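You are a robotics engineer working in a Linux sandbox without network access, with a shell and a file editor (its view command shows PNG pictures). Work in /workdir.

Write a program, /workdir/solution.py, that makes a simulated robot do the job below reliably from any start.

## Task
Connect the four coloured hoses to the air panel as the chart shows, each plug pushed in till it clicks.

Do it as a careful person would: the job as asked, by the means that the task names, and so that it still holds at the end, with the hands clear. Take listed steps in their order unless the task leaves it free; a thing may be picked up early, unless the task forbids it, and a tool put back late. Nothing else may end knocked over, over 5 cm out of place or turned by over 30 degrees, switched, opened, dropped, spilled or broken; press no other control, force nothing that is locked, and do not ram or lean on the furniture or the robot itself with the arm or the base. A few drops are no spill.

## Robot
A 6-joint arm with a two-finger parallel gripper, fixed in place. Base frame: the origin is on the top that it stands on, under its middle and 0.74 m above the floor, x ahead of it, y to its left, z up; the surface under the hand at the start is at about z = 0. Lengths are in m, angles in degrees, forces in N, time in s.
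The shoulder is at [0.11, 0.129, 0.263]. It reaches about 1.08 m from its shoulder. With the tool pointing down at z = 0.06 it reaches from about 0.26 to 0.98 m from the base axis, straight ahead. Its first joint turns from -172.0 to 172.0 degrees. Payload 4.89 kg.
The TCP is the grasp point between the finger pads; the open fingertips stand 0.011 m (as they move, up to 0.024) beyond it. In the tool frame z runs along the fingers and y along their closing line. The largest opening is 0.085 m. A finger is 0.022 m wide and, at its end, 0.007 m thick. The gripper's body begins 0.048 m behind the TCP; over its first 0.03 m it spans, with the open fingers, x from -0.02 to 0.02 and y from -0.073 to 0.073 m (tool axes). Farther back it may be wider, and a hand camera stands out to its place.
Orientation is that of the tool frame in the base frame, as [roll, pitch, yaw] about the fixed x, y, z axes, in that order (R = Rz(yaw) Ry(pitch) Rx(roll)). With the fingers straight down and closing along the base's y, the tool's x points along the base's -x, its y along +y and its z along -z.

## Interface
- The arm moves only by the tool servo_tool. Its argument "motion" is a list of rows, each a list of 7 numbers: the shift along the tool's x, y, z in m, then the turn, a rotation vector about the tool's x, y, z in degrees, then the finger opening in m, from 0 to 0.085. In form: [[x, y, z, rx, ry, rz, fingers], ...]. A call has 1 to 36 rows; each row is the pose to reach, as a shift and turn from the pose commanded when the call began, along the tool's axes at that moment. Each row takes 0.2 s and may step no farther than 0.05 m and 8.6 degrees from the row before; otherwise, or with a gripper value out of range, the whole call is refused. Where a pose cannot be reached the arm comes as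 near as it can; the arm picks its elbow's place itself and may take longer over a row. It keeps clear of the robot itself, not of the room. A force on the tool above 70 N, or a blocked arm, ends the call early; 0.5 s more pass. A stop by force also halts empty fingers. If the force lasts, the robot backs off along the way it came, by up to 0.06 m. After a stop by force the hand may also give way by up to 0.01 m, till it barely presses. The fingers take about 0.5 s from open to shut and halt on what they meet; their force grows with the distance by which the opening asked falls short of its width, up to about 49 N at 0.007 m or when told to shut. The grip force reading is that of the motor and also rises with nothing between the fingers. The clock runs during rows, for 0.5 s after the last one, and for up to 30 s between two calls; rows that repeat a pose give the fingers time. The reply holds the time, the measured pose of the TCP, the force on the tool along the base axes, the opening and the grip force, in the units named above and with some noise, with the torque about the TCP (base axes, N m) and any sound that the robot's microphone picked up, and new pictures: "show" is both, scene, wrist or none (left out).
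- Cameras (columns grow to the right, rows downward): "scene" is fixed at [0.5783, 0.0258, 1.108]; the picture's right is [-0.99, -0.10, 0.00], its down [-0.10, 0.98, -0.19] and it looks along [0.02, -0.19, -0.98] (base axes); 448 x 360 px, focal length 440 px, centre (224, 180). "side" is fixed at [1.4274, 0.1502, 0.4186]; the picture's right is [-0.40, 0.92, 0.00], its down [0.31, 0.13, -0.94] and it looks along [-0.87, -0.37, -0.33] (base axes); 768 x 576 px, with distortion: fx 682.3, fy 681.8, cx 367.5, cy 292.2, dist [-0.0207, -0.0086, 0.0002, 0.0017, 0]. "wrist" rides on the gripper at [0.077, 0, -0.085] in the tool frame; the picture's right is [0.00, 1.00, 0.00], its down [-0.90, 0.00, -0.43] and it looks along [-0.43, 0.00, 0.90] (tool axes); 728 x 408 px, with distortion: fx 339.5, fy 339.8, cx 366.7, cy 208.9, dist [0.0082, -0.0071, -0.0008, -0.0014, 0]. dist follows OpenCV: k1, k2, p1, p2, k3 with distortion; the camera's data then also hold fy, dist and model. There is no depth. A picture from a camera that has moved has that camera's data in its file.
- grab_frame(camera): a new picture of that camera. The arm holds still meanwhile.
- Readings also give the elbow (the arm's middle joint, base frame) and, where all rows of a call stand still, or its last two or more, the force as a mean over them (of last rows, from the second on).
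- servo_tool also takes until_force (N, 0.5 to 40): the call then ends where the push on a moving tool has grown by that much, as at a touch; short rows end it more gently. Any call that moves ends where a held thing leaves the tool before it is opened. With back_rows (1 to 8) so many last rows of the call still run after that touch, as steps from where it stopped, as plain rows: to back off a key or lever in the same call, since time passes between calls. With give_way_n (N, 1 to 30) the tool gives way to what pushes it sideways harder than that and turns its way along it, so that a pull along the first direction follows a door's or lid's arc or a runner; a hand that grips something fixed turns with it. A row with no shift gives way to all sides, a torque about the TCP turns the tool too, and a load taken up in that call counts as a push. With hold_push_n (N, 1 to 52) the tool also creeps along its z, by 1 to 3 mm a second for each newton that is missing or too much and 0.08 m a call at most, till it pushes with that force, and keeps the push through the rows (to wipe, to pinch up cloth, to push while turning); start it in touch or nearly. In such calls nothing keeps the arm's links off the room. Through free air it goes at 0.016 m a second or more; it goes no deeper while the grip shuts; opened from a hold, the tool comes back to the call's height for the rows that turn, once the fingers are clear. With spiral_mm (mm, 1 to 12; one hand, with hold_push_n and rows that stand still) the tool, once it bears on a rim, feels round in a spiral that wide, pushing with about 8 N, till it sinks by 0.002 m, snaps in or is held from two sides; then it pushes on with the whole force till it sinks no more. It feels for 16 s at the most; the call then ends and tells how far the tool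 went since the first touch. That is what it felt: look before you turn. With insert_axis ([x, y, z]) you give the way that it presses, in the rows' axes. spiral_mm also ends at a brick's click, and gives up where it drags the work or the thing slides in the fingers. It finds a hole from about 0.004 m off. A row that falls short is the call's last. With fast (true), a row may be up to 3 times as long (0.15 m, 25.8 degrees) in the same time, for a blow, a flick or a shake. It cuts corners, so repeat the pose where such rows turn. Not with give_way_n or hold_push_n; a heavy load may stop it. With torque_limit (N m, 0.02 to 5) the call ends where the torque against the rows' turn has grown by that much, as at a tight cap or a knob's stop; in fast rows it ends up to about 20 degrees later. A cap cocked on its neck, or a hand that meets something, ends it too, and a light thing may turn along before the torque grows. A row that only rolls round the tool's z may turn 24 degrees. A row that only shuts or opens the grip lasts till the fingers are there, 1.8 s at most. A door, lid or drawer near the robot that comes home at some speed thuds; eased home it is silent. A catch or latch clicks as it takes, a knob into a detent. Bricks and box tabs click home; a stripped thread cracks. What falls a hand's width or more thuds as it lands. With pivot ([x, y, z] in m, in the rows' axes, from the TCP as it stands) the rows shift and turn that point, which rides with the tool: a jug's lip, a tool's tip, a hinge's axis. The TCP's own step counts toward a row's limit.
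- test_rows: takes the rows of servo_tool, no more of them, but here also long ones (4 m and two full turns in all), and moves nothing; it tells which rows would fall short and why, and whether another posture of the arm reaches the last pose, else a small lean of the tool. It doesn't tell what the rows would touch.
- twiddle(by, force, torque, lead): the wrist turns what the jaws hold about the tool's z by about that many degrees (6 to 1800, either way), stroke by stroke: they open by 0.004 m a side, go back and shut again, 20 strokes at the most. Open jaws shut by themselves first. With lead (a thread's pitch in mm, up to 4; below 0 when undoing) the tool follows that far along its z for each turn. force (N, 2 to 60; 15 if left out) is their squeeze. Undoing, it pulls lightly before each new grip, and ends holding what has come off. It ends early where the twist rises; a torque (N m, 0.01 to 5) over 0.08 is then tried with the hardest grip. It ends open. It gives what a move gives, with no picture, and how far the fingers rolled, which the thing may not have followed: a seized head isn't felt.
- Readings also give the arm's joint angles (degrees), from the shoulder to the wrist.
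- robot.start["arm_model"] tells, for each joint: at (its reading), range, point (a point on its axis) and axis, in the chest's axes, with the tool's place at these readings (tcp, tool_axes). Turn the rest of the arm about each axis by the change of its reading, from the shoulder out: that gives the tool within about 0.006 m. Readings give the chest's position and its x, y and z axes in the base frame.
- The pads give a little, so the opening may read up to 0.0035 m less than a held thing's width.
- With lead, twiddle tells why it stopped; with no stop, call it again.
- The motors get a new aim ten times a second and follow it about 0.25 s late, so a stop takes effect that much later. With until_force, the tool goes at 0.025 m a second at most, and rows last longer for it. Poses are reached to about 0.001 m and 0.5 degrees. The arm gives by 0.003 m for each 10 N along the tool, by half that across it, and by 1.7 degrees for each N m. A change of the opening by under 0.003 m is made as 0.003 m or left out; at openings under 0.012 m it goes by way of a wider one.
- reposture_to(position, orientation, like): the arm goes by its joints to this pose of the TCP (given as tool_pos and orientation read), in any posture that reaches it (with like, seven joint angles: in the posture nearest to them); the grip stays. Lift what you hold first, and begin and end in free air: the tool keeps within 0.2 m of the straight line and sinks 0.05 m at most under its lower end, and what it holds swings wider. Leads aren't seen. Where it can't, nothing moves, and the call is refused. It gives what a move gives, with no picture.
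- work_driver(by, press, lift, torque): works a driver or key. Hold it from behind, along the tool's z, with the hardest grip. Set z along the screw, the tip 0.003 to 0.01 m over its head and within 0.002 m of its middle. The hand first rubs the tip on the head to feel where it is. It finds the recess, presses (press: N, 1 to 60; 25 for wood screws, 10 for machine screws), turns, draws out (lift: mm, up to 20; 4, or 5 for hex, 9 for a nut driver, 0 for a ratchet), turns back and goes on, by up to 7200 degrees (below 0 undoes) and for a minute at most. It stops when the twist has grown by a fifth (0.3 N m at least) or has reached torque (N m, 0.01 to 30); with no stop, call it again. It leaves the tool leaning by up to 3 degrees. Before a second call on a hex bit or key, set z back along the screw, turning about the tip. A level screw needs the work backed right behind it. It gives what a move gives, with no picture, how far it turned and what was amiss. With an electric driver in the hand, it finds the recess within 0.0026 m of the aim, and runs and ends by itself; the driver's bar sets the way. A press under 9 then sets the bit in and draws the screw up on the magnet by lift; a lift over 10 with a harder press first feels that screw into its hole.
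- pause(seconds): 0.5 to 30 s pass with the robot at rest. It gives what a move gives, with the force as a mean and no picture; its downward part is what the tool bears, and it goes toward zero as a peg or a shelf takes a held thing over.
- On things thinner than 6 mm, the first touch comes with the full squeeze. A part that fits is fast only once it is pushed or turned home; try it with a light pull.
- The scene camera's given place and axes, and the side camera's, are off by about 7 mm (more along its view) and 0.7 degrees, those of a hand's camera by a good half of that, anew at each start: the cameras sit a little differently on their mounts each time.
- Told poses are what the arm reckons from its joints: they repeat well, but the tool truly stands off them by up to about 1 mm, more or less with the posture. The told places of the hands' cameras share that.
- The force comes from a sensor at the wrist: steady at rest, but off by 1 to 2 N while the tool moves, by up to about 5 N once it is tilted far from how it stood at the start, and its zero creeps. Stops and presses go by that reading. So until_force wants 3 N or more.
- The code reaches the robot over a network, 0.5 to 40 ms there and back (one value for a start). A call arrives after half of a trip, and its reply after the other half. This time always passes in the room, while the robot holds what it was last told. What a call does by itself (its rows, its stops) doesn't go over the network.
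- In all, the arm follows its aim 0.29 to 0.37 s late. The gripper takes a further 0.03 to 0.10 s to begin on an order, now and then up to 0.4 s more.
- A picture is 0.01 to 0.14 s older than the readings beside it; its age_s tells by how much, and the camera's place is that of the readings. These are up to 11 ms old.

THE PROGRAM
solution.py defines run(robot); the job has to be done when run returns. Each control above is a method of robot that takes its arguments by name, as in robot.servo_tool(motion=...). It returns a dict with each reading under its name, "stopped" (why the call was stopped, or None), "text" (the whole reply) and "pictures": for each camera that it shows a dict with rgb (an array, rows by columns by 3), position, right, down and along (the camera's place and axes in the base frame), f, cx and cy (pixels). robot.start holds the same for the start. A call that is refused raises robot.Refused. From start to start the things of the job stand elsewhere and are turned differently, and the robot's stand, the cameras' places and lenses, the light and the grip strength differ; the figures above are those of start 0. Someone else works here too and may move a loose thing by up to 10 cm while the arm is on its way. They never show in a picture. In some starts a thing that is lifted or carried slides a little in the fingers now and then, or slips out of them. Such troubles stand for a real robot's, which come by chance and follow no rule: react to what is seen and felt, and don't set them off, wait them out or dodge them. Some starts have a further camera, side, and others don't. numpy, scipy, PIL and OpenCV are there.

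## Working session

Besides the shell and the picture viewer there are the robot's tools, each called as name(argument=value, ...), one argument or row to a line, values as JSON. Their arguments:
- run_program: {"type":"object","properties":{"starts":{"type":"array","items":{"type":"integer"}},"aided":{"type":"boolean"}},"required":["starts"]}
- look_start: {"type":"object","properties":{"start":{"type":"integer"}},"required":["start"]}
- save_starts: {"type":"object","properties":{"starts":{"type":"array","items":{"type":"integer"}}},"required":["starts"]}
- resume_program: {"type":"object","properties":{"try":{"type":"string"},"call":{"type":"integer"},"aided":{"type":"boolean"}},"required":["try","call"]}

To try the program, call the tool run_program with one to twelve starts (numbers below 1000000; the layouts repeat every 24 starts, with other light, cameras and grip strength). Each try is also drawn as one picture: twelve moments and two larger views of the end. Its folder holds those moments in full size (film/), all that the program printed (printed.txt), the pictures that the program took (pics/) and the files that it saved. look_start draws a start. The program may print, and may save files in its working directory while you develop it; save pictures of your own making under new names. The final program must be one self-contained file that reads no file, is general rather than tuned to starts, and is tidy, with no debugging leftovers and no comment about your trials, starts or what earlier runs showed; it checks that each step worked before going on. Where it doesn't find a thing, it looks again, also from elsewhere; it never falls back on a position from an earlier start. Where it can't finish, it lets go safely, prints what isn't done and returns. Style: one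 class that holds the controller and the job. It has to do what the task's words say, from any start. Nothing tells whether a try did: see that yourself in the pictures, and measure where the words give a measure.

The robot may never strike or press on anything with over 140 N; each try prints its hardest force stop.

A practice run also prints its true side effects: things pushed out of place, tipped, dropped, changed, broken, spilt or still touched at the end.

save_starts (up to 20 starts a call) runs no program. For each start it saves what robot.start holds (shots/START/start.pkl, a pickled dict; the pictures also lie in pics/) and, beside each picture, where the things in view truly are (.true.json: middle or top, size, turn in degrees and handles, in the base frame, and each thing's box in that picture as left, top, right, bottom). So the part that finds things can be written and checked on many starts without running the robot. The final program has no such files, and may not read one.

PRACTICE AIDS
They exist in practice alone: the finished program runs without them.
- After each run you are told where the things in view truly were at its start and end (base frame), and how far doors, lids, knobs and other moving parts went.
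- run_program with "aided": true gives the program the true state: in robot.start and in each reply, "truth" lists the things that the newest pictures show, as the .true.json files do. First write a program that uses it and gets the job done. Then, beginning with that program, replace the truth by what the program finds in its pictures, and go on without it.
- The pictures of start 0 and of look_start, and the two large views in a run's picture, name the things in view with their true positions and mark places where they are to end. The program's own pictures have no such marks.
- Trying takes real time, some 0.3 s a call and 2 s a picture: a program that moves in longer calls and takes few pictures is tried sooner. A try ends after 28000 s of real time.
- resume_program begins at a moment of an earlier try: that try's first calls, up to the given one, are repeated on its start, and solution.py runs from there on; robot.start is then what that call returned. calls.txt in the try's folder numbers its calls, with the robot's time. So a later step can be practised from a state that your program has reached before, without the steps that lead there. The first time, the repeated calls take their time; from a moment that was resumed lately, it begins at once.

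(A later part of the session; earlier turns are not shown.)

View /workdir/v/m_scene_0.png

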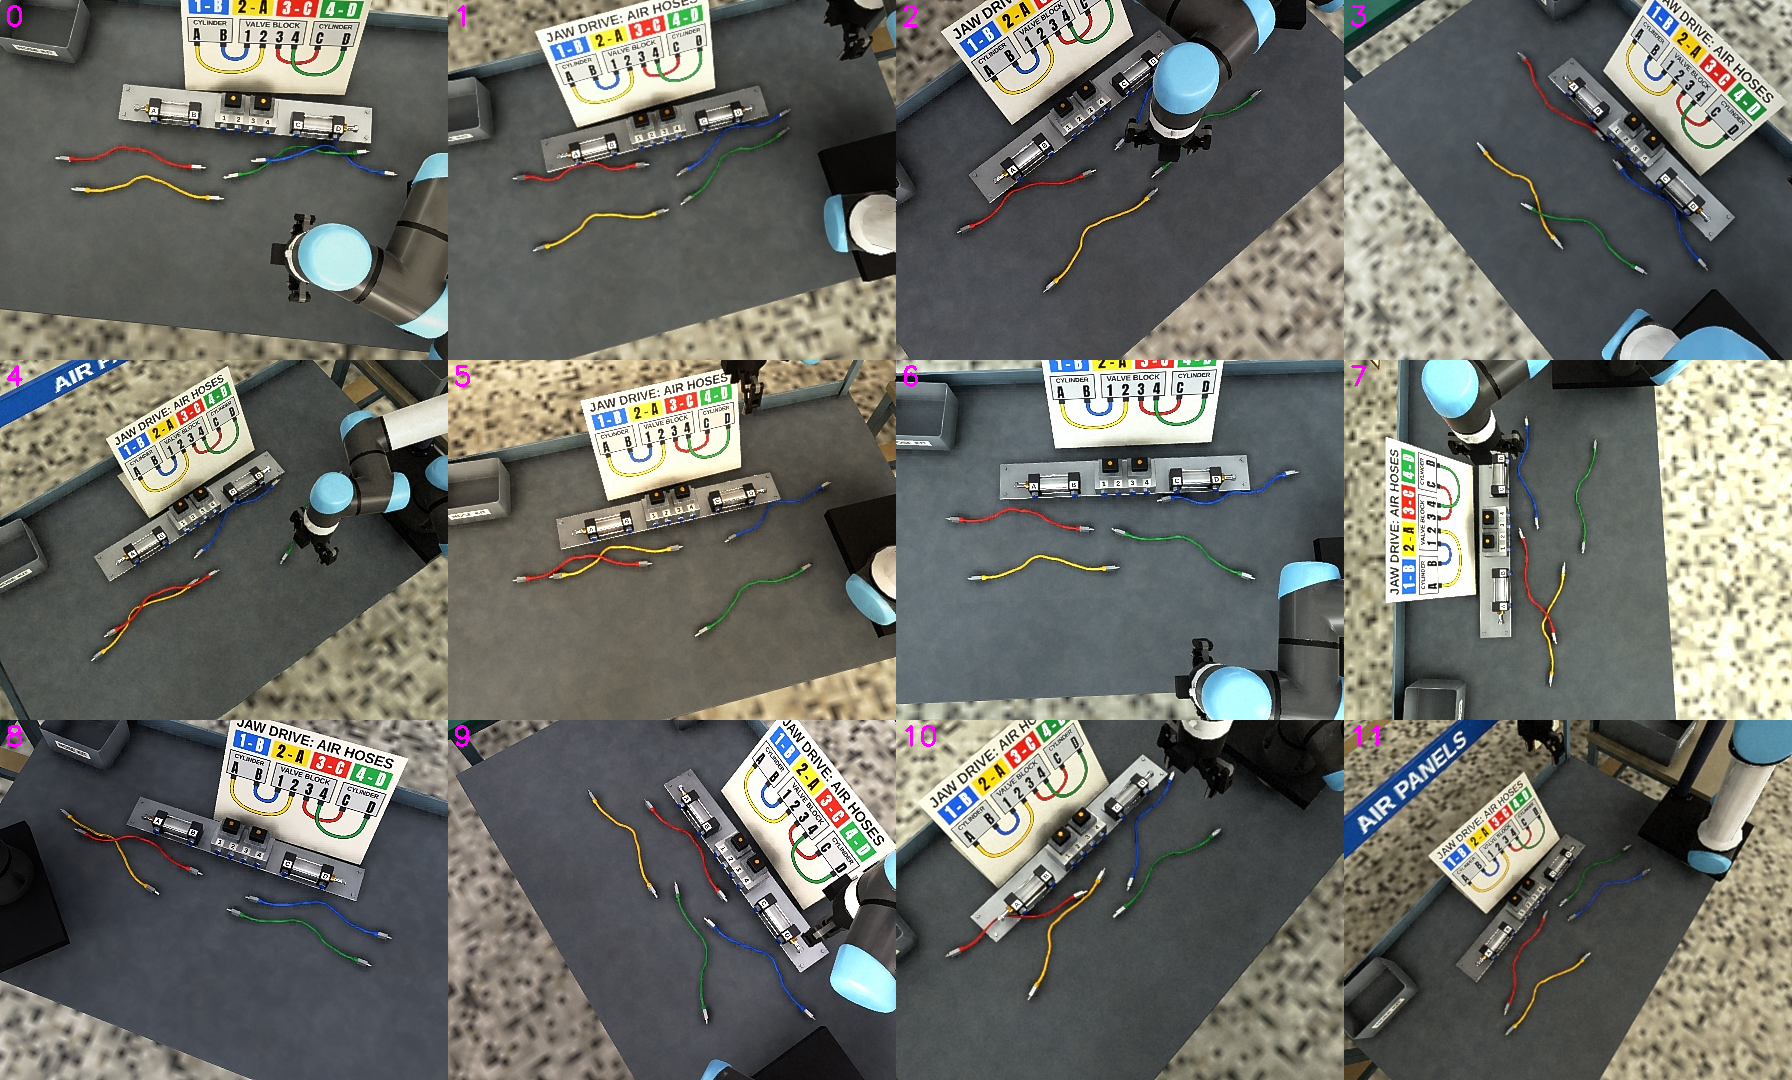

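View /workdir/v/m_scene_1.png

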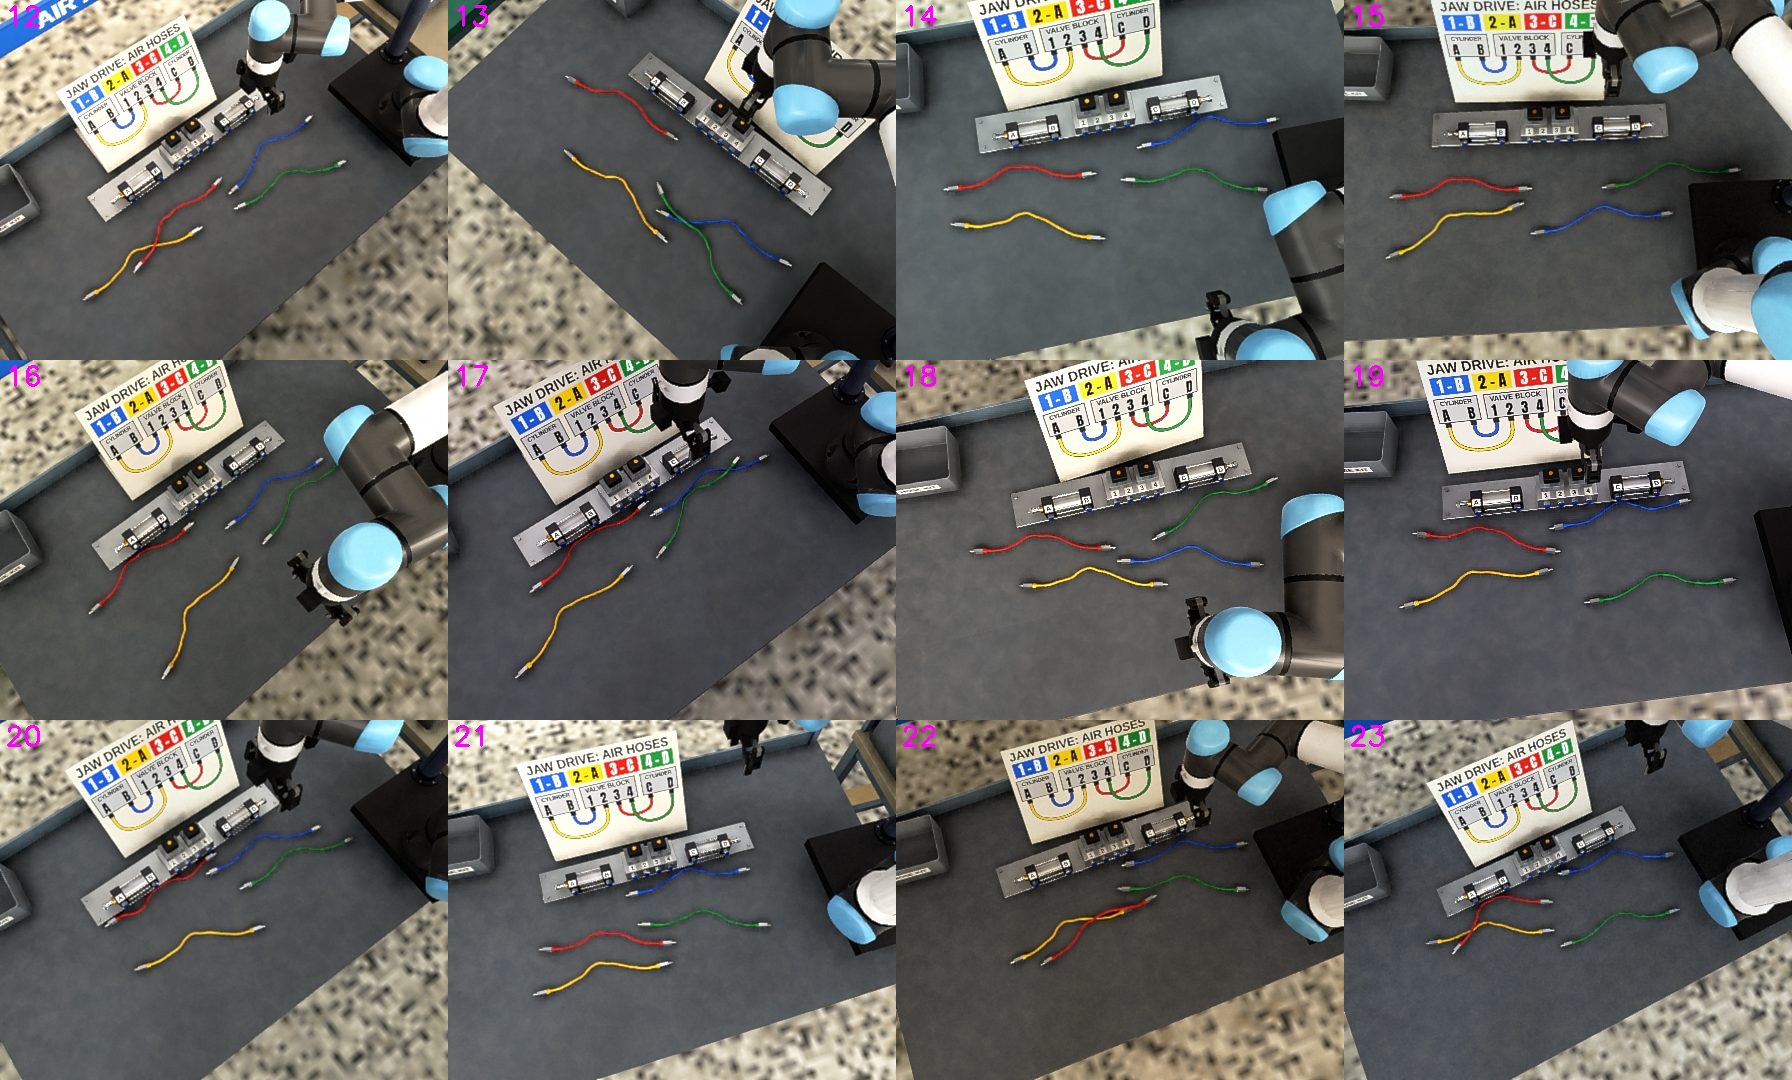

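View /workdir/v/m_side_0.png

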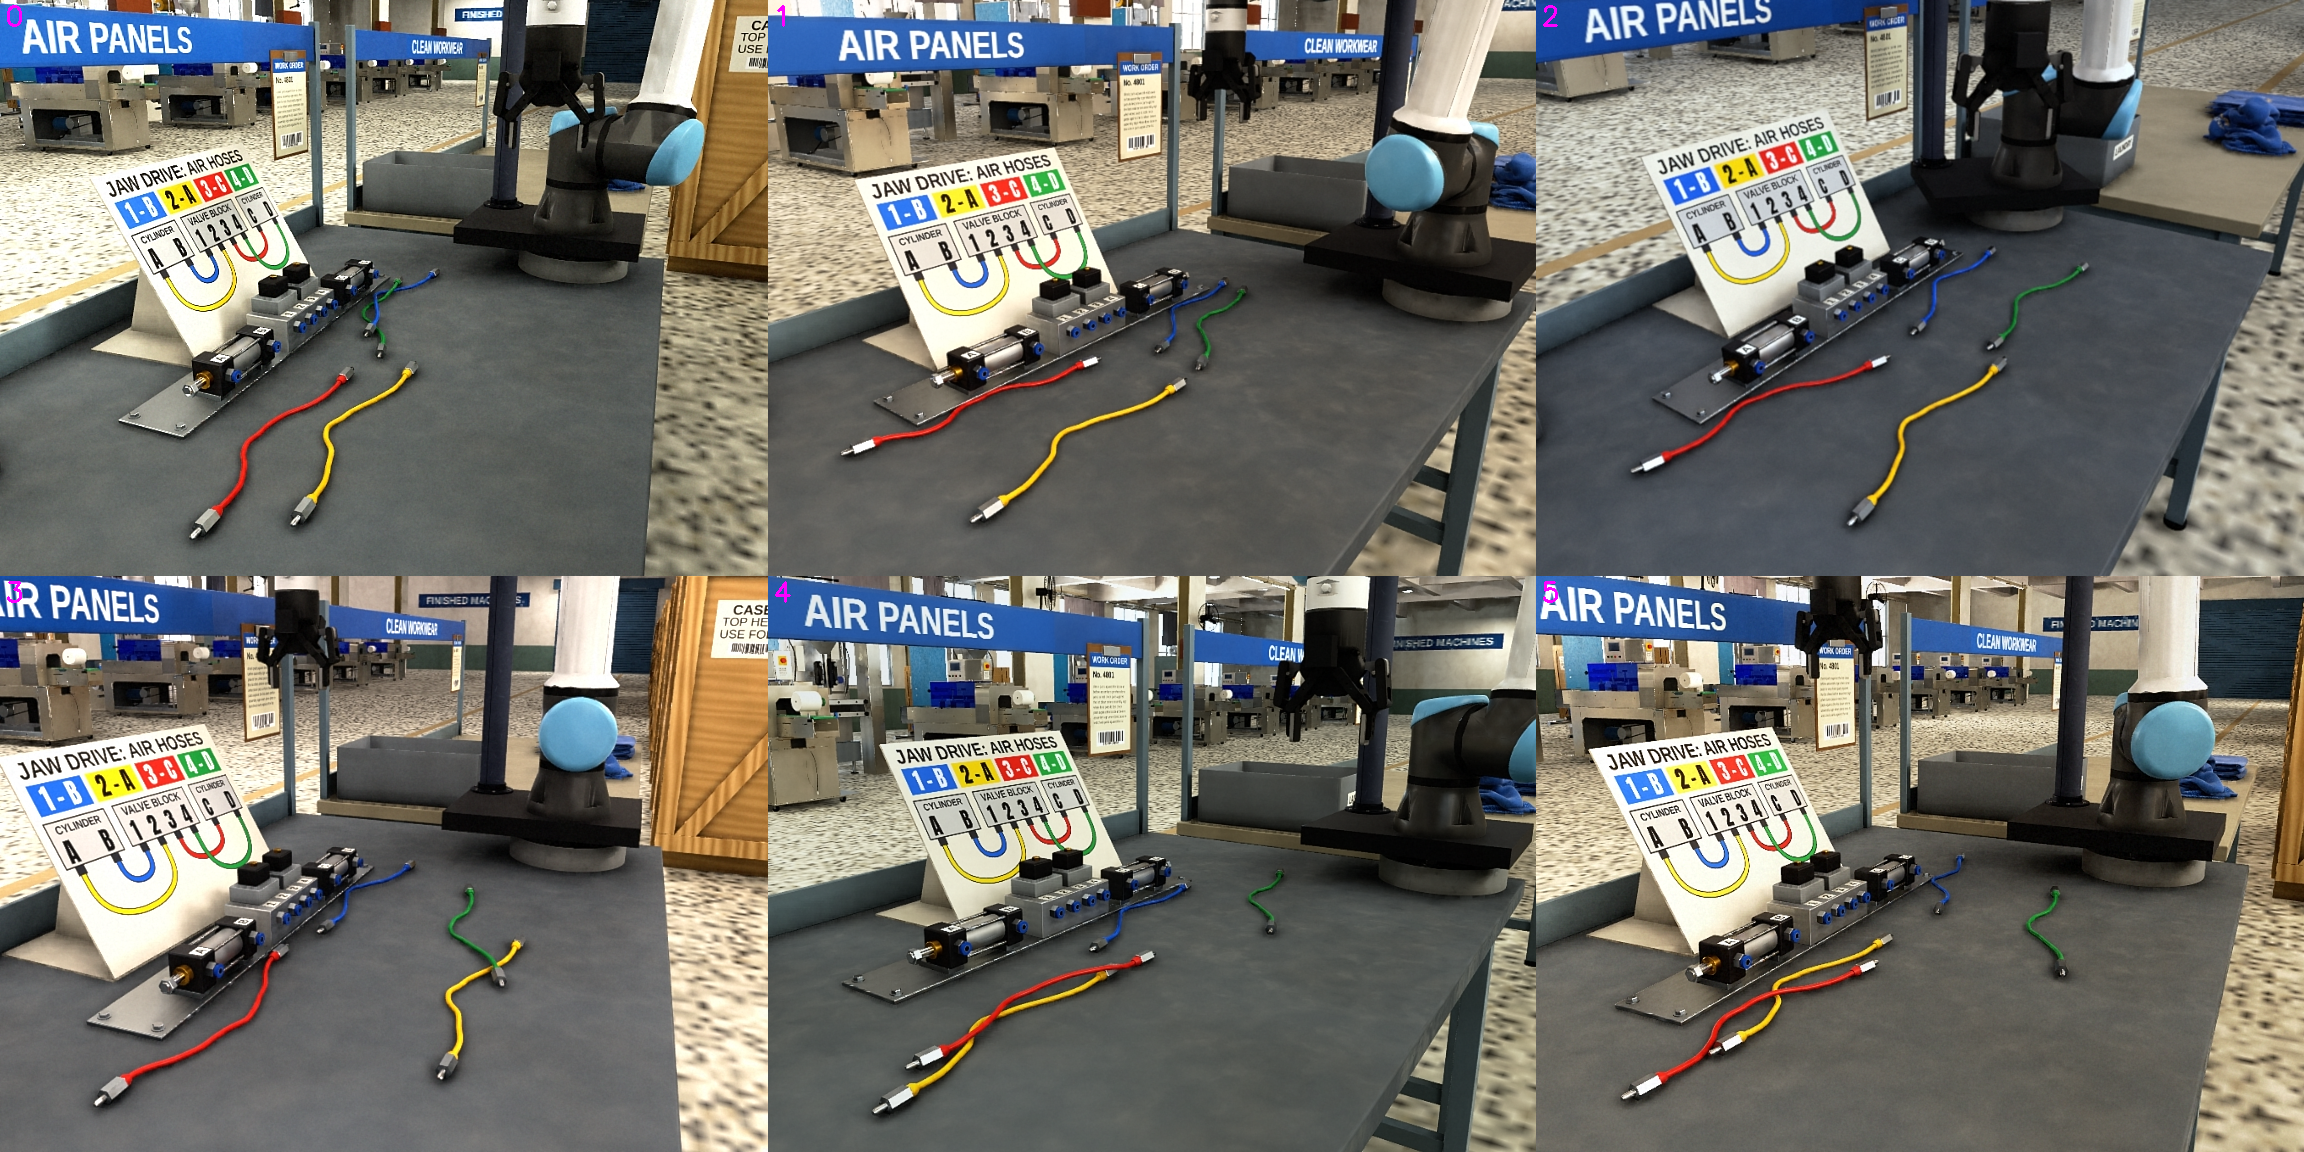

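View /workdir/v/m_wrist_0.png

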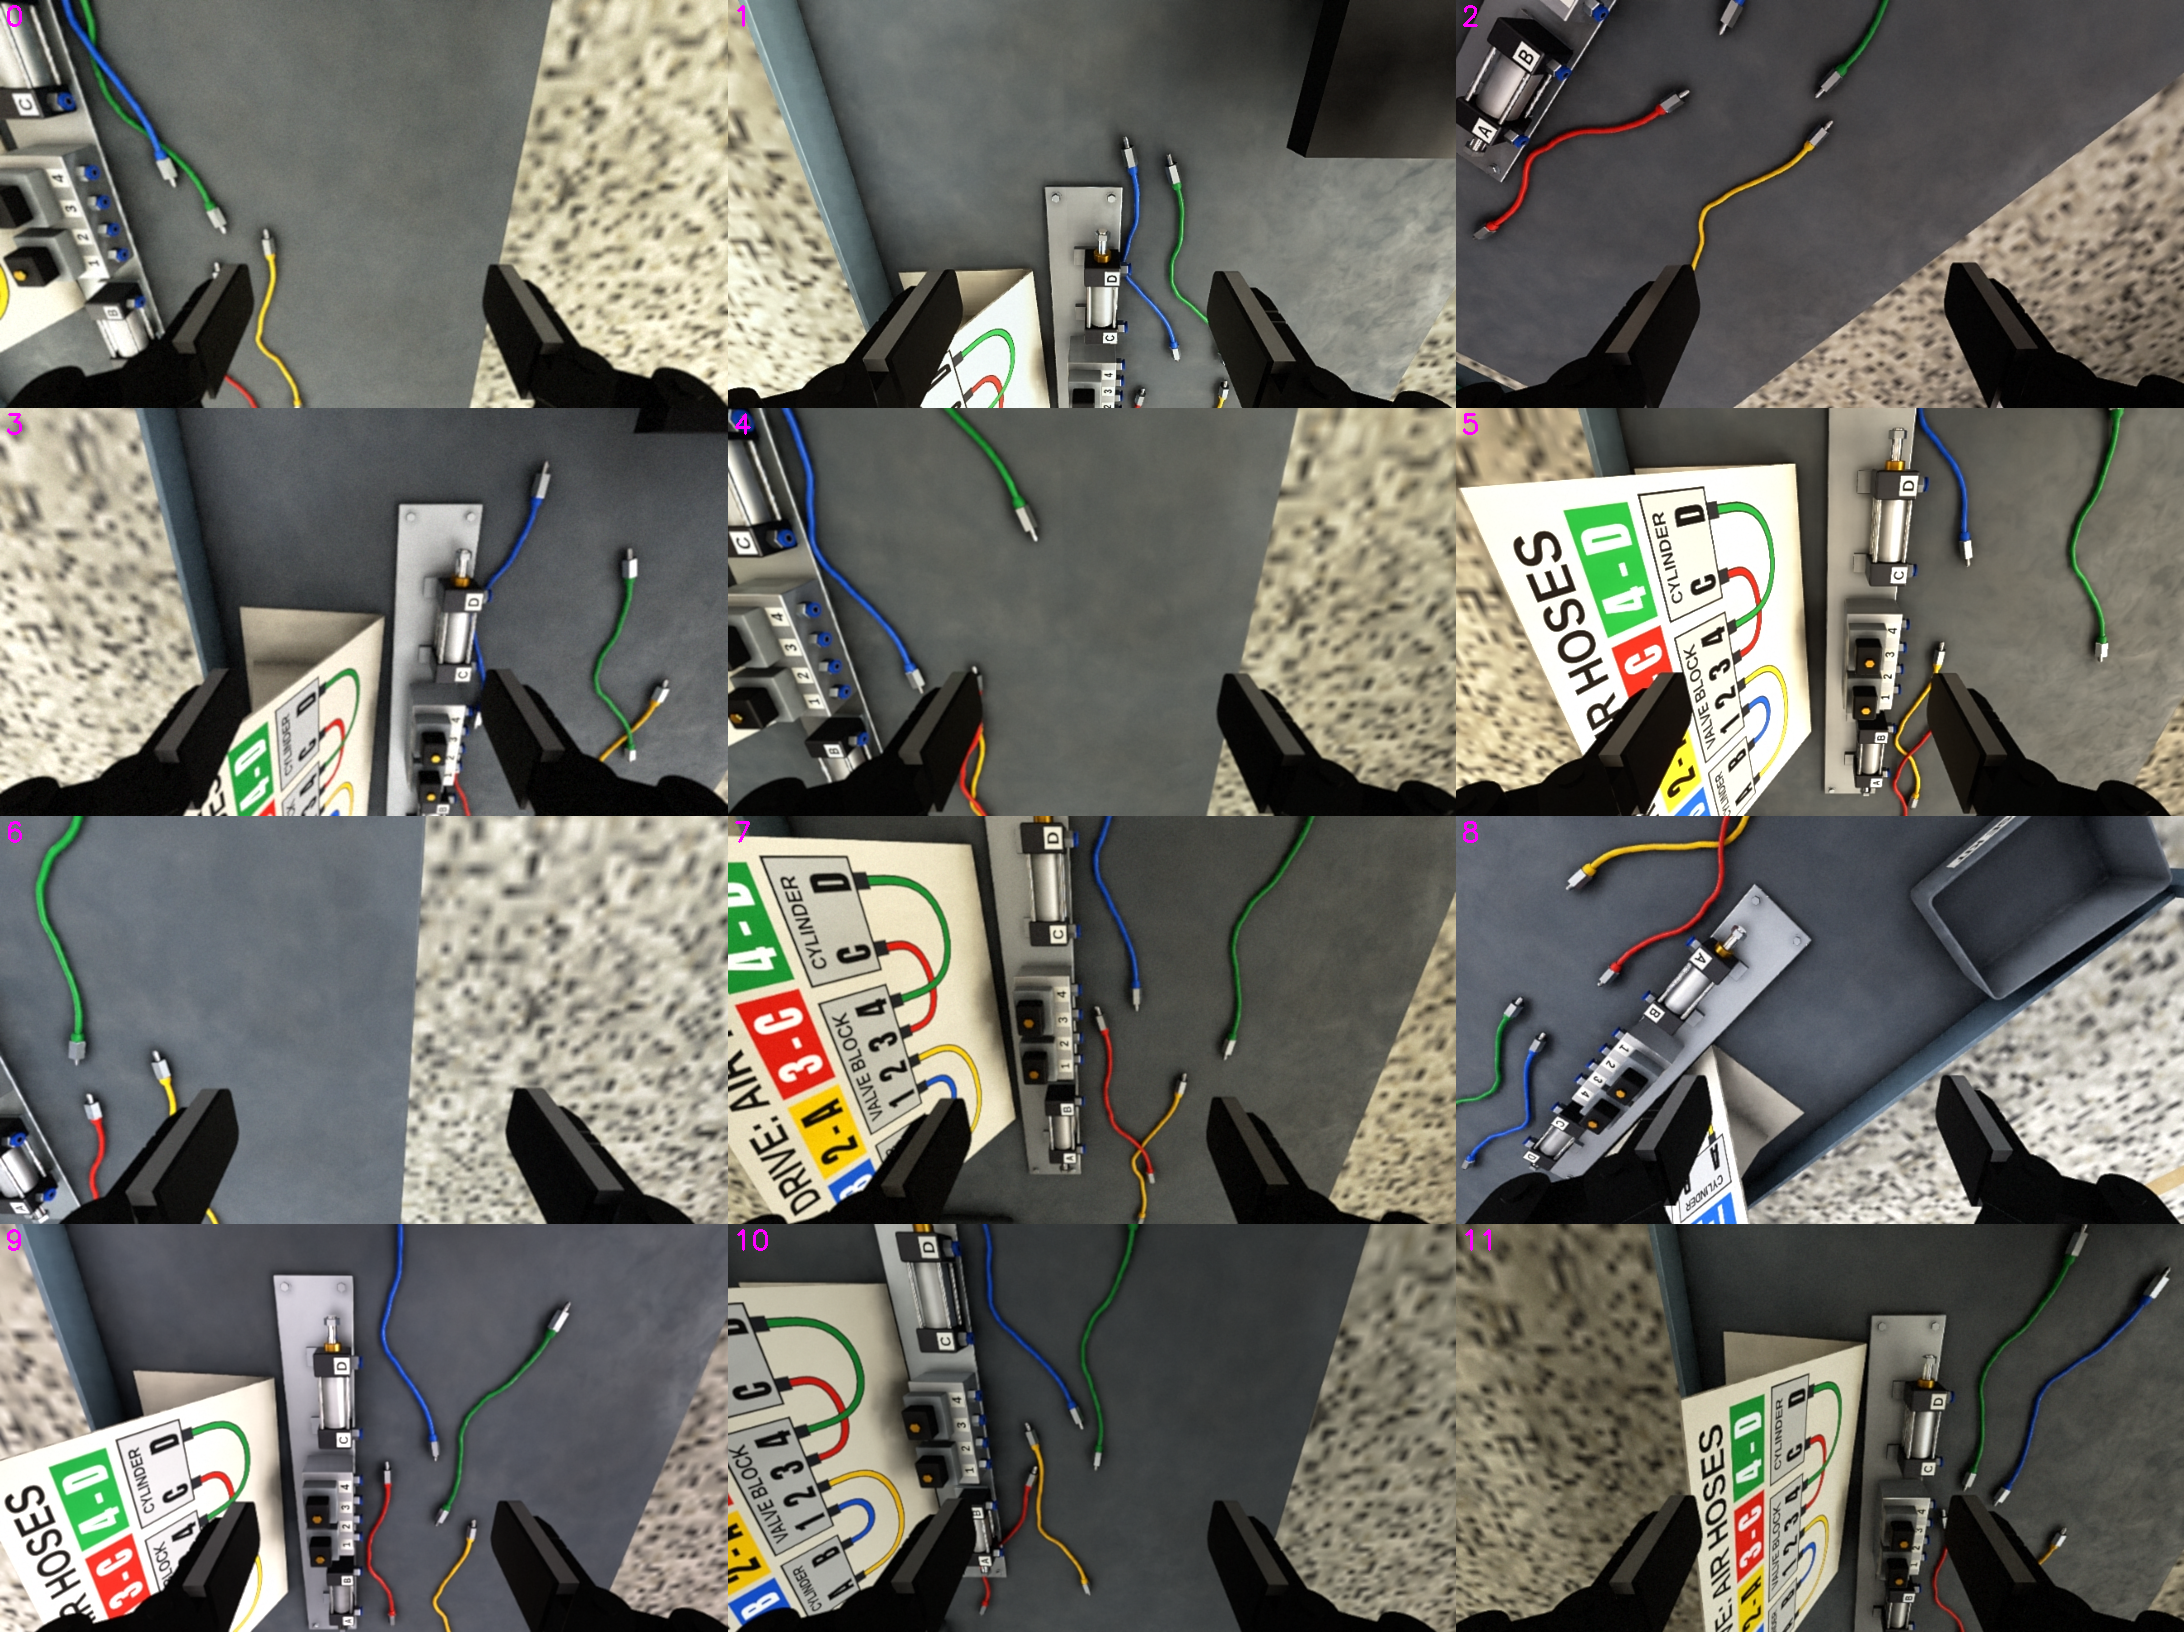

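```bash
cd /workdir; python3 -c "
import json,numpy as np
for s in range(24):
    th={}
    names=set()
    for c in ('scene','side','wrist'):
        for t in json.load(open(f'shots/{s}/pics/000_{c}.true.json'))['things']:
            names.add(t['name'])
            if 'plug' in t['name']: th[(t['name'][:1],tuple(t['centre']))]=t
    print(s,' '.join(f\"{k[0]}({k[1][0]:.2f},{k[1][1]:.2f},{k[1][2]*1000:.0f},t{t['tilt']})\" for k,t in sorted(th.items())), [n for n in names if 'hose' not in n])
"
python3 -c "
import cv2
im=cv2.imread('shots/4/pics/000_side.png')[300:440,40:460]
cv2.imwrite('v/a.png',cv2.resize(im,None,fx=4,fy=4,interpolation=cv2.INTER_CUBIC))
"
```

```text
0 b(0.17,-0.25,7,t90) b(0.50,-0.25,8,t87) g(0.25,-0.29,8,t86) g(0.57,-0.20,7,t90) r(0.66,-0.21,7,t90) r(1.00,-0.20,7,t90) y(0.61,-0.14,7,t90) y(0.95,-0.13,7,t90) []
1 b(0.18,-0.37,7,t90) b(0.51,-0.28,7,t90) g(0.20,-0.31,7,t90) g(0.52,-0.19,7,t90) r(0.62,-0.32,7,t90) r(0.95,-0.38,7,t90) y(0.60,-0.18,7,t90) y(0.94,-0.17,7,t90) []
2 b(0.21,-0.12,7,t90) b(0.49,-0.32,7,t90) g(0.32,0.03,7,t90) g(0.56,-0.21,7,t90) r(0.57,-0.40,7,t90) r(0.75,-0.69,7,t90) y(0.62,-0.23,7,t90) y(0.87,-0.46,7,t90) []
3 b(0.20,-0.26,7,t90) b(0.54,-0.28,7,t90) g(0.29,-0.13,7,t90) g(0.61,-0.02,8,t87) r(0.64,-0.30,7,t90) r(0.98,-0.31,7,t90) y(0.49,-0.02,7,t90) y(0.83,-0.03,7,t90) []
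4 b(0.32,-0.35,7,t90) b(0.66,-0.29,7,t90) g(0.14,-0.26,7,t90) g(0.46,-0.13,7,t90) r(0.66,-0.22,7,t90) r(1.00,-0.23,7,t90) y(0.73,-0.23,7,t90) y(1.06,-0.20,7,t90) []
5 b(0.08,-0.33,7,t90) b(0.40,-0.24,7,t90) g(0.23,-0.10,7,t90) g(0.55,-0.00,7,t90) r(0.66,-0.22,7,t90) r(1.00,-0.26,7,t90) y(0.56,-0.25,7,t90) y(0.90,-0.24,7,t90) []
6 b(0.16,-0.41,7,t90) b(0.49,-0.35,7,t90) g(0.30,-0.14,7,t90) g(0.62,-0.27,7,t90) r(0.71,-0.28,7,t90) r(1.04,-0.32,7,t90) y(0.65,-0.18,7,t90) y(0.98,-0.17,7,t90) []
7 b(0.23,-0.31,7,t90) b(0.57,-0.28,7,t90) g(0.32,-0.08,7,t90) g(0.65,-0.14,7,t90) r(0.61,-0.33,7,t90) r(0.93,-0.24,8,t87) y(0.72,-0.20,7,t90) y(1.06,-0.25,7,t90) []
8 b(0.61,-0.28,7,t90) b(0.86,-0.50,7,t90) g(0.55,-0.29,7,t90) g(0.78,-0.54,7,t90) r(0.26,0.10,7,t90) r(0.50,-0.14,7,t90) y(0.24,0.17,7,t90) y(0.38,-0.14,7,t90) []
9 b(0.18,-0.22,7,t90) b(0.51,-0.15,7,t90) g(0.32,-0.00,7,t90) g(0.64,-0.12,7,t90) r(0.56,-0.22,7,t90) r(0.90,-0.20,7,t90) y(0.67,-0.07,7,t90) y(1.01,-0.07,7,t90) []
10 b(0.27,-0.21,7,t90) b(0.59,-0.08,7,t90) g(0.32,-0.01,7,t90) g(0.66,-0.05,7,t90) r(0.70,-0.16,7,t90) r(1.02,-0.28,7,t90) y(0.62,-0.15,7,t90) y(0.95,-0.07,7,t90) []
11 b(0.24,-0.12,7,t90) b(0.55,-0.24,7,t90) g(0.19,-0.23,7,t90) g(0.52,-0.30,7,t90) r(0.60,-0.33,7,t90) r(0.93,-0.23,7,t90) y(0.64,-0.12,7,t90) y(0.98,-0.18,7,t90) []
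12 b(0.24,-0.19,7,t90) b(0.58,-0.16,7,t90) g(0.27,-0.02,7,t90) g(0.59,-0.11,7,t90) r(0.60,-0.21,7,t90) r(0.93,-0.15,8,t87) y(0.74,-0.13,7,t90) y(1.08,-0.17,7,t90) []
13 b(0.21,-0.17,7,t90) b(0.53,-0.07,7,t90) g(0.25,-0.02,7,t90) g(0.58,-0.12,7,t90) r(0.66,-0.25,7,t90) r(0.99,-0.20,7,t90) y(0.50,-0.02,7,t90) y(0.83,-0.03,7,t90) []
14 b(0.12,-0.27,7,t90) b(0.46,-0.26,7,t90) g(0.19,-0.09,7,t90) g(0.52,-0.18,7,t90) r(0.62,-0.21,7,t90) r(0.96,-0.24,7,t90) y(0.63,-0.05,7,t90) y(0.95,-0.15,7,t90) []
15 b(0.20,-0.16,7,t90) b(0.54,-0.12,7,t90) g(0.01,-0.27,7,t90) g(0.34,-0.24,7,t90) r(0.58,-0.24,7,t90) r(0.92,-0.23,7,t90) y(0.60,-0.20,7,t90) y(0.92,-0.08,7,t90) []
16 b(0.24,-0.25,7,t90) b(0.58,-0.26,7,t90) g(0.19,-0.21,7,t90) g(0.52,-0.16,7,t90) r(0.68,-0.34,7,t90) r(1.02,-0.31,7,t90) y(0.65,-0.17,7,t90) y(0.96,-0.05,7,t90) []
17 b(0.19,-0.17,7,t90) b(0.53,-0.21,7,t90) g(0.26,-0.21,8,t87) g(0.58,-0.11,7,t90) r(0.55,-0.25,7,t90) r(0.89,-0.22,7,t90) y(0.69,-0.12,7,t90) y(1.02,-0.06,7,t90) []
18 b(0.24,-0.13,7,t90) b(0.57,-0.22,7,t90) g(0.13,-0.34,7,t90) g(0.46,-0.26,7,t90) r(0.61,-0.26,7,t90) r(0.94,-0.33,7,t90) y(0.50,-0.14,7,t90) y(0.83,-0.21,7,t90) []
19 b(0.29,-0.30,7,t90) b(0.63,-0.27,7,t90) g(0.23,-0.07,7,t90) g(0.57,-0.06,7,t90) r(0.66,-0.20,7,t90) r(0.98,-0.29,7,t90) y(0.68,-0.15,7,t90) y(1.02,-0.11,7,t90) []
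20 b(0.24,-0.24,7,t90) b(0.57,-0.32,7,t90) g(0.18,-0.15,7,t90) g(0.51,-0.22,7,t90) r(0.55,-0.35,7,t90) r(0.89,-0.36,7,t90) y(0.57,-0.10,7,t90) y(0.89,-0.20,7,t90) []
21 b(0.33,-0.21,7,t90) b(0.67,-0.23,7,t90) g(0.34,-0.03,7,t90) g(0.66,-0.12,7,t90) r(0.61,-0.06,7,t90) r(0.94,-0.13,7,t90) y(0.64,-0.00,7,t90) y(0.98,-0.02,7,t90) []
22 b(0.17,-0.22,7,t90) b(0.50,-0.29,7,t90) g(0.23,-0.09,7,t90) g(0.54,-0.22,7,t90) r(0.49,-0.17,7,t90) r(0.82,-0.10,7,t90) y(0.56,-0.16,7,t90) y(0.90,-0.13,7,t90) []
23 b(0.17,-0.20,7,t90) b(0.50,-0.29,7,t90) g(0.25,-0.03,7,t90) g(0.59,-0.09,7,t90) r(0.59,-0.23,7,t90) r(0.89,-0.22,8,t87) y(0.63,-0.15,7,t90) y(0.94,-0.27,7,t90) []
```

View /workdir/v/a.png

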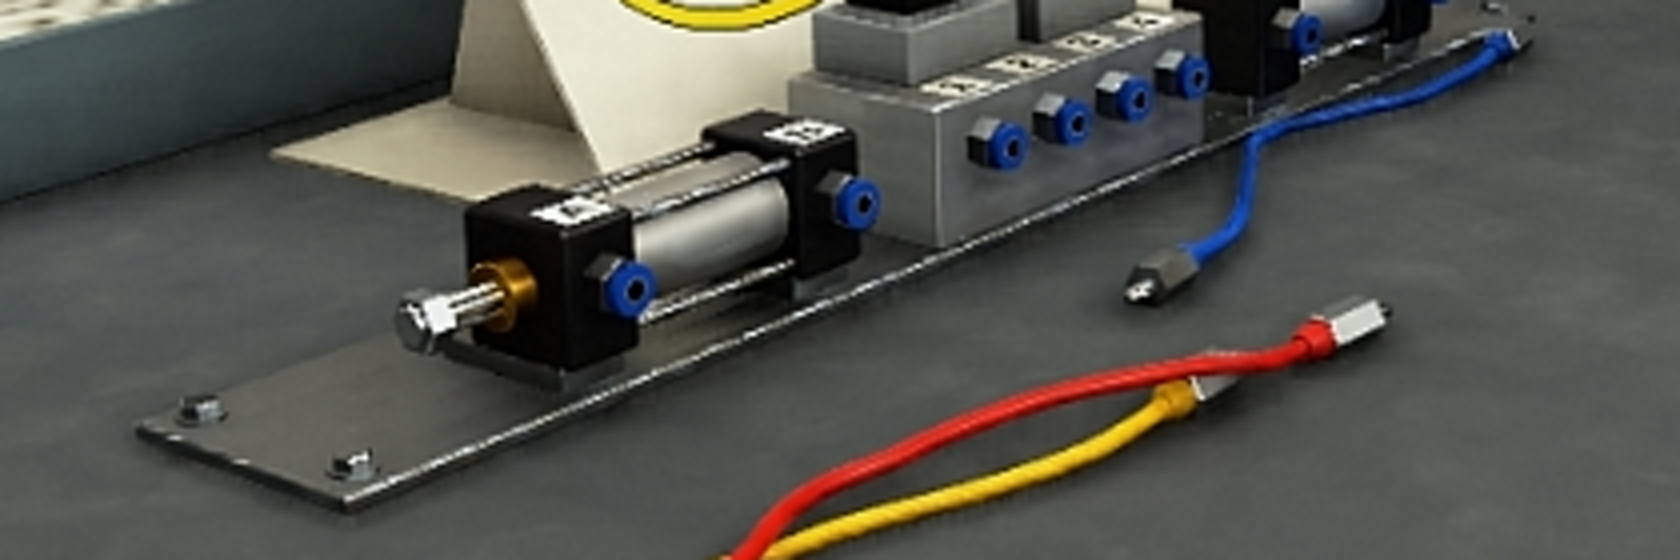

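```bash
cd /workdir; cat > geo.py <<'E'
import numpy as np, cv2, json, pickle, glob
from scipy.spatial.transform import Rotation as Rot
class Cam:
    def __init__(s,p):
        s.p=np.array(p['position'],float); R=np.array([p['right'],p['down'],p['along']],float).T
        u,_,vt=np.linalg.svd(R); s.R=u@vt
        s.K=np.array([[p['f'],0,p['cx']],[0,p.get('fy',p['f']),p['cy']],[0,0,1.]]); s.d=np.array(p.get('dist',[0]*5),float); s.rgb=p.get('rgb')
    def proj(s,P):
        P=np.asarray(P,float); Q=(P.reshape(-1,3)-s.p)@s.R
        x=Q[:,0]/Q[:,2];y=Q[:,1]/Q[:,2];r=x*x+y*y;k1,k2,p1,p2,k3=s.d
        g=1+r*(k1+r*(k2+r*k3)); u=x*g+2*p1*x*y+p2*(r+2*x*x); v=y*g+p1*(r+2*y*y)+2*p2*x*y
        return np.stack([u*s.K[0,0]+s.K[0,2],v*s.K[1,1]+s.K[1,2]],-1).reshape(P.shape[:-1]+(2,))
    def ray(s,uv):
        uv=np.asarray(uv,float); n=cv2.undistortPoints(uv.reshape(-1,1,2),s.K,s.d).reshape(-1,2)
        return (np.c_[n,np.ones(len(n))]@s.R.T).reshape(uv.shape[:-1]+(3,))
    def onz(s,uv,z):
        r=s.ray(uv); return s.p+r*((z-s.p[2])/r[...,2:3])
def load(png):
    p=json.load(open(png[:-4]+'.json')); p['rgb']=cv2.imread(png)[:,:,::-1].copy(); return p
def tri(obs):
    A=np.zeros((3,3));b=np.zeros(3)
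    for c,uv in obs:
        r=c.ray(uv);r/=np.linalg.norm(r);M=np.eye(3)-np.outer(r,r);A+=M;b+=M@c.p
    return np.linalg.solve(A,b)
def mont(ims,nc,out):
    h=max(i.shape[0] for i in ims);w=max(i.shape[1] for i in ims)
    g=[np.pad(i,((0,h-i.shape[0]),(0,w-i.shape[1]),(0,0))) for i in ims]
    while len(g)%nc: g.append(g[0]*0)
    cv2.imwrite(out,np.vstack([np.hstack(g[i:i+nc]) for i in range(0,len(g),nc)]))
E
python3 -c "
from geo import *
sc=Cam(load('shots/0/pics/000_scene.png'));sd=Cam(load('shots/0/pics/000_side.png'));w=Cam(load('shots/0/pics/000_wrist.png'))
print('A',tri([(sc,(152,124)),(sd,(240,375))]))
print('1',tri([(w,(122,255)),(sd,(303,326))]))
print('4',tri([(w,(93,173)),(sd,(331,304))]))
print('C',tri([(w,(68,101)),(sd,(353,291))]))
print('B',tri([(w,(140,303)),(sd,(275,346))]))
print('chart',sd.onz((190,365),0),sc.onz((184,80),0),sc.onz((345,95),0))
print('chart top', tri([(sd,(92,175)),(sc,(178,-50))]))
"

```

```text
A [ 0.79317885 -0.30159707  0.0420201 ]
1 [ 0.6041208  -0.31086008  0.0340472 ]
4 [ 0.49809523 -0.31531128  0.03047282]
C [ 0.41991821 -0.31304205  0.02914863]
B [ 0.68218802 -0.31218864  0.03276341]
chart [ 0.72511857 -0.42691812  0.        ] [ 0.73534377 -0.45123731  0.        ] [ 0.30321837 -0.45279857  0.        ]
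chart top [ 0.72667275 -0.59558683  0.27467896]
```

```bash
cd /workdir; cat > base.py <<'E'
import numpy as np, cv2, pickle
from scipy.spatial.transform import Rotation as Rot
def frame(psi,tilt=0.,roll=0.):
    c,s=np.cos(np.radians(psi)),np.sin(np.radians(psi))
    R=np.array([[c,s,0],[s,-c,0],[0,0,-1.]]).T
    return R@Rot.from_euler('y',-tilt,degrees=True).as_matrix()@Rot.from_euler('x',roll,degrees=True).as_matrix()
class B:
    def __init__(s,robot):
        s.r=robot; s.last=robot.start; s.w=s.last['width']; s.w=min(s.w,0.085); s.log=[]
    def pose(s):
        return np.array(s.last['tool_pos']),Rot.from_euler('xyz',s.last['orientation'],degrees=True).as_matrix()
    def go(s,p,R,w=None,step=0.04,ang=8.,hold=0,**kw):
        if w is not None: s.w=w
        for _ in range(4):
            p0,R0=s.pose(); d=R0.T@(np.array(p)-p0); rv=Rot.from_matrix(R0.T@R).as_rotvec(degrees=True)
            n=int(max(1,np.ceil(np.linalg.norm(d)/step),np.ceil(np.linalg.norm(rv)/ang)))
            rows=[[*(d*k/n),*(rv*k/n),s.w] for k in range(1,n+1)]
            rows+= [rows[-1]]*hold
            s.last=s.r.servo_tool(motion=[[float(v) for v in r] for r in rows[:36]],**kw)
            if len(rows)<=36 or s.last['stopped']: break
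        print(s.last['text'].replace('\n',' | '))
        return s.last
    def snap(s,cam='wrist'):
        o=s.r.grab_frame(camera=cam); s.log.append((dict(s.last,pictures=None),o)); return o['pictures'][cam]
    def save(s): pickle.dump(s.log,open('log.pkl','wb'))
E
cat base.py > solution.py; cat >> solution.py <<'E'
def run(robot):
    b=B(robot)
    b.go([0.55,-0.2,0.3],frame(90)); b.snap(); b.snap('scene')
    print(b.log[0][1]['text'], b.log[0][1].keys())
    for x in (0.75,0.55,0.35):
        b.go([x,-0.25,0.15],frame(90)); b.snap()
    for x in (0.35,0.55,0.75):
        b.go([x,-0.28,0.07],frame(90)); b.snap()
    for x in (0.75,0.55,0.35):
        b.go([x,-0.25,0.08],frame(90,25)); b.snap()
    b.go([0.55,-0.27,0.1],frame(60,10)); b.snap()
    b.go([0.55,-0.27,0.1],frame(120,10)); b.snap()
    b.go([0.55,-0.3,0.13],frame(180,0)); b.snap();b.snap('side')
    b.go([0.55,-0.3,0.13],frame(90,0)); b.snap()
    b.go([0.55,-0.3,0.13],frame(10,0)); b.snap()
    b.go([0.55,-0.2,0.13],frame(90,0),w=0.03,hold=3); b.snap(); b.snap('side')
    b.go([0.55,-0.2,0.13],frame(90,0),w=0.014,hold=3); b.snap()
    b.go([0.55,-0.2,0.13],frame(90,0),w=0.0,hold=3); b.snap(); b.snap('side')
    b.go([0.55,-0.05,0.04],frame(90,0),w=0.0);
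    b.go([0.55,-0.05,0.0],frame(90,0),w=0.0,step=0.002,until_force=4); b.snap('side')
    b.go([0.55,-0.05,0.05],frame(90,0),w=0.014,hold=3);
    b.go([0.55,-0.05,0.0],frame(90,0),step=0.002,until_force=4);
    b.go([0.55,-0.05,0.05],frame(90,0),w=0.03,hold=3);
    b.go([0.55,-0.05,0.0],frame(90,0),step=0.002,until_force=4);
    b.go([0.55,-0.05,0.1],frame(90,0));
    b.save()
E
```

```text
(no output)
```

run_program(
  starts=[0],
)

```text
start 0: the program ran to its end; ended at 51 s after 48 calls; force stops 0; side effects: none; picture: runs/003_start0/film.png
truly, at the start (base frame, m): blue air hose middle [0.337, -0.274, 0.007]; blue hose plug middle [0.503, -0.248, 0.008], turned -172.0 degrees; blue hose plug middle [0.172, -0.246, 0.007], turned -57.0 degrees; yellow air hose middle [0.778, -0.152, 0.004]; yellow hose plug middle [0.947, -0.128, 0.007], turned -7.0 degrees; yellow hose plug middle [0.609, -0.14, 0.007], turned 17.0 degrees; red air hose middle [0.831, -0.227, 0.004]; red hose plug middle [1.0, -0.204, 0.007], turned -10.0 degrees; red hose plug middle [0.661, -0.215, 0.007], turned 14.0 degrees; green air hose middle [0.413, -0.268, 0.005]; green hose plug middle [0.569, -0.201, 0.007], turned -7.0 degrees; green hose plug middle [0.246, -0.295, 0.008], turned -168.0 degrees
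truly, at the end (base frame, m): blue air hose middle [0.337, -0.274, 0.007]; blue hose plug middle [0.503, -0.248, 0.008], turned -172.0 degrees; blue hose plug middle [0.172, -0.246, 0.007], turned -57.0 degrees; yellow air hose middle [0.778, -0.152, 0.004]; yellow hose plug middle [0.947, -0.128, 0.007], turned -7.0 degrees; yellow hose plug middle [0.609, -0.14, 0.007], turned 17.0 degrees; red air hose middle [0.831, -0.227, 0.004]; red hose plug middle [1.0, -0.204, 0.007], turned -10.0 degrees; red hose plug middle [0.661, -0.215, 0.007], turned 14.0 degrees; green air hose middle [0.413, -0.268, 0.005]; green hose plug middle [0.569, -0.201, 0.007], turned -7.0 degrees; green hose plug middle [0.246, -0.295, 0.008], turned -168.0 degrees
-179.8, 0.0, 89.6] | contact_force: [0.0, -0.1, -0.3] | mean force: [-0.03, -0.03, -0.15] | moment: [0.0, -0.01, 0.0] | width: 0.014 | grasp_force: 0.0 | joint angles: [-21.6, 27.3, 0.0, 125.4, 152.5, 90.1, 68.8] | elbow: [0.2441, -0.0649, 0.6409] | joints allow a turn about the tool's z of: [100.0, -240.0] | chest position: [0.0, -0.0001, 0.263] | chest axes: [[1.0, 0.0, 0.0], [0.0, 1.0, 0.0], [0.0, 0.0, 1.0]]
t: 45.3 | tool_pos: [0.5497, -0.0498, 0.0248] | orientation: [-179.8, 0.0, 90.1] | contact_force: [0.4, -0.3, 0.3] | moment: [0.02, 0.06, 0.02] | width: 0.014 | grasp_force: 0.1 | joint angles: [-21.5, 31.1, 0.0, 125.6, 156.5, 90.1, 68.3] | elbow: [0.2671, -0.0739, 0.627] | joints allow a turn about the tool's z of: [100.0, -240.0] | chest position: [0.0, -0.0001, 0.263] | chest axes: [[1.0, 0.0, 0.0], [0.0, 1.0, 0.0], [0.0, 0.0, 1.0]] | stopped in row 15: the force on the tool changed by as much as was asked; the commanded pose now lies on the row's line, as far along as the tool got
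t: 46.7 | tool_pos: [0.5508, -0.0506, 0.05] | orientation: [-179.8, 0.0, 90.1] | contact_force: [0.2, -0.1, -0.9] | mean force: [-0.04, -0.05, -0.54] | moment: [0.0, 0.02, 0.0] | width: 0.03 | grasp_force: 0.1 | joint angles: [-21.6, 27.4, 0.0, 125.2, 152.4, 90.1, 68.3] | elbow: [0.244, -0.065, 0.64] | joints allow a turn about the tool's z of: [100.0, -240.0] | chest position: [0.0, -0.0001, 0.263] | chest axes: [[1.0, 0.0, 0.0], [0.0, 1.0, 0.0], [0.0, 0.0, 1.0]]
t: 50.4 | tool_pos: [0.5499, -0.0495, 0.024] | orientation: [179.8, 0.0, 89.6] | contact_force: [0.6, -0.2, 0.4] | moment: [0.01, 0.08, 0.0] | width: 0.03 | grasp_force: 0.0 | joint angles: [-21.6, 31.2, 0.0, 125.9, 157.2, 89.9, 68.7] | elbow: [0.267, -0.075, 0.6271] | joints allow a turn about the tool's z of: [100.0, -240.0] | chest position: [0.0, -0.0001, 0.263] | chest axes: [[1.0, 0.0, 0.0], [0.0, 1.0, 0.0], [0.0, 0.0, 1.0]] | stopped in row 16: the force on the tool changed by as much as was asked; the commanded pose now lies on the row's line, as far along as the tool got
t: 51.5 | tool_pos: [0.5501, -0.0506, 0.1] | orientation: [179.9, 0.0, 90.2] | contact_force: [-0.1, 0.5, 0.0] | moment: [-0.08, -0.03, -0.01] | width: 0.03 | grasp_force: 0.1 | joint angles: [-21.7, 20.3, 0.0, 124.5, 144.8, 90.0, 68.2] | elbow: [0.199, -0.048, 0.6622] | joints allow a turn about the tool's z of: [100.0, -240.0] | chest position: [0.0, -0.0001, 0.263] | chest axes: [[1.0, 0.0, 0.0], [0.0, 1.0, 0.0], [0.0, 0.0, 1.0]]
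```

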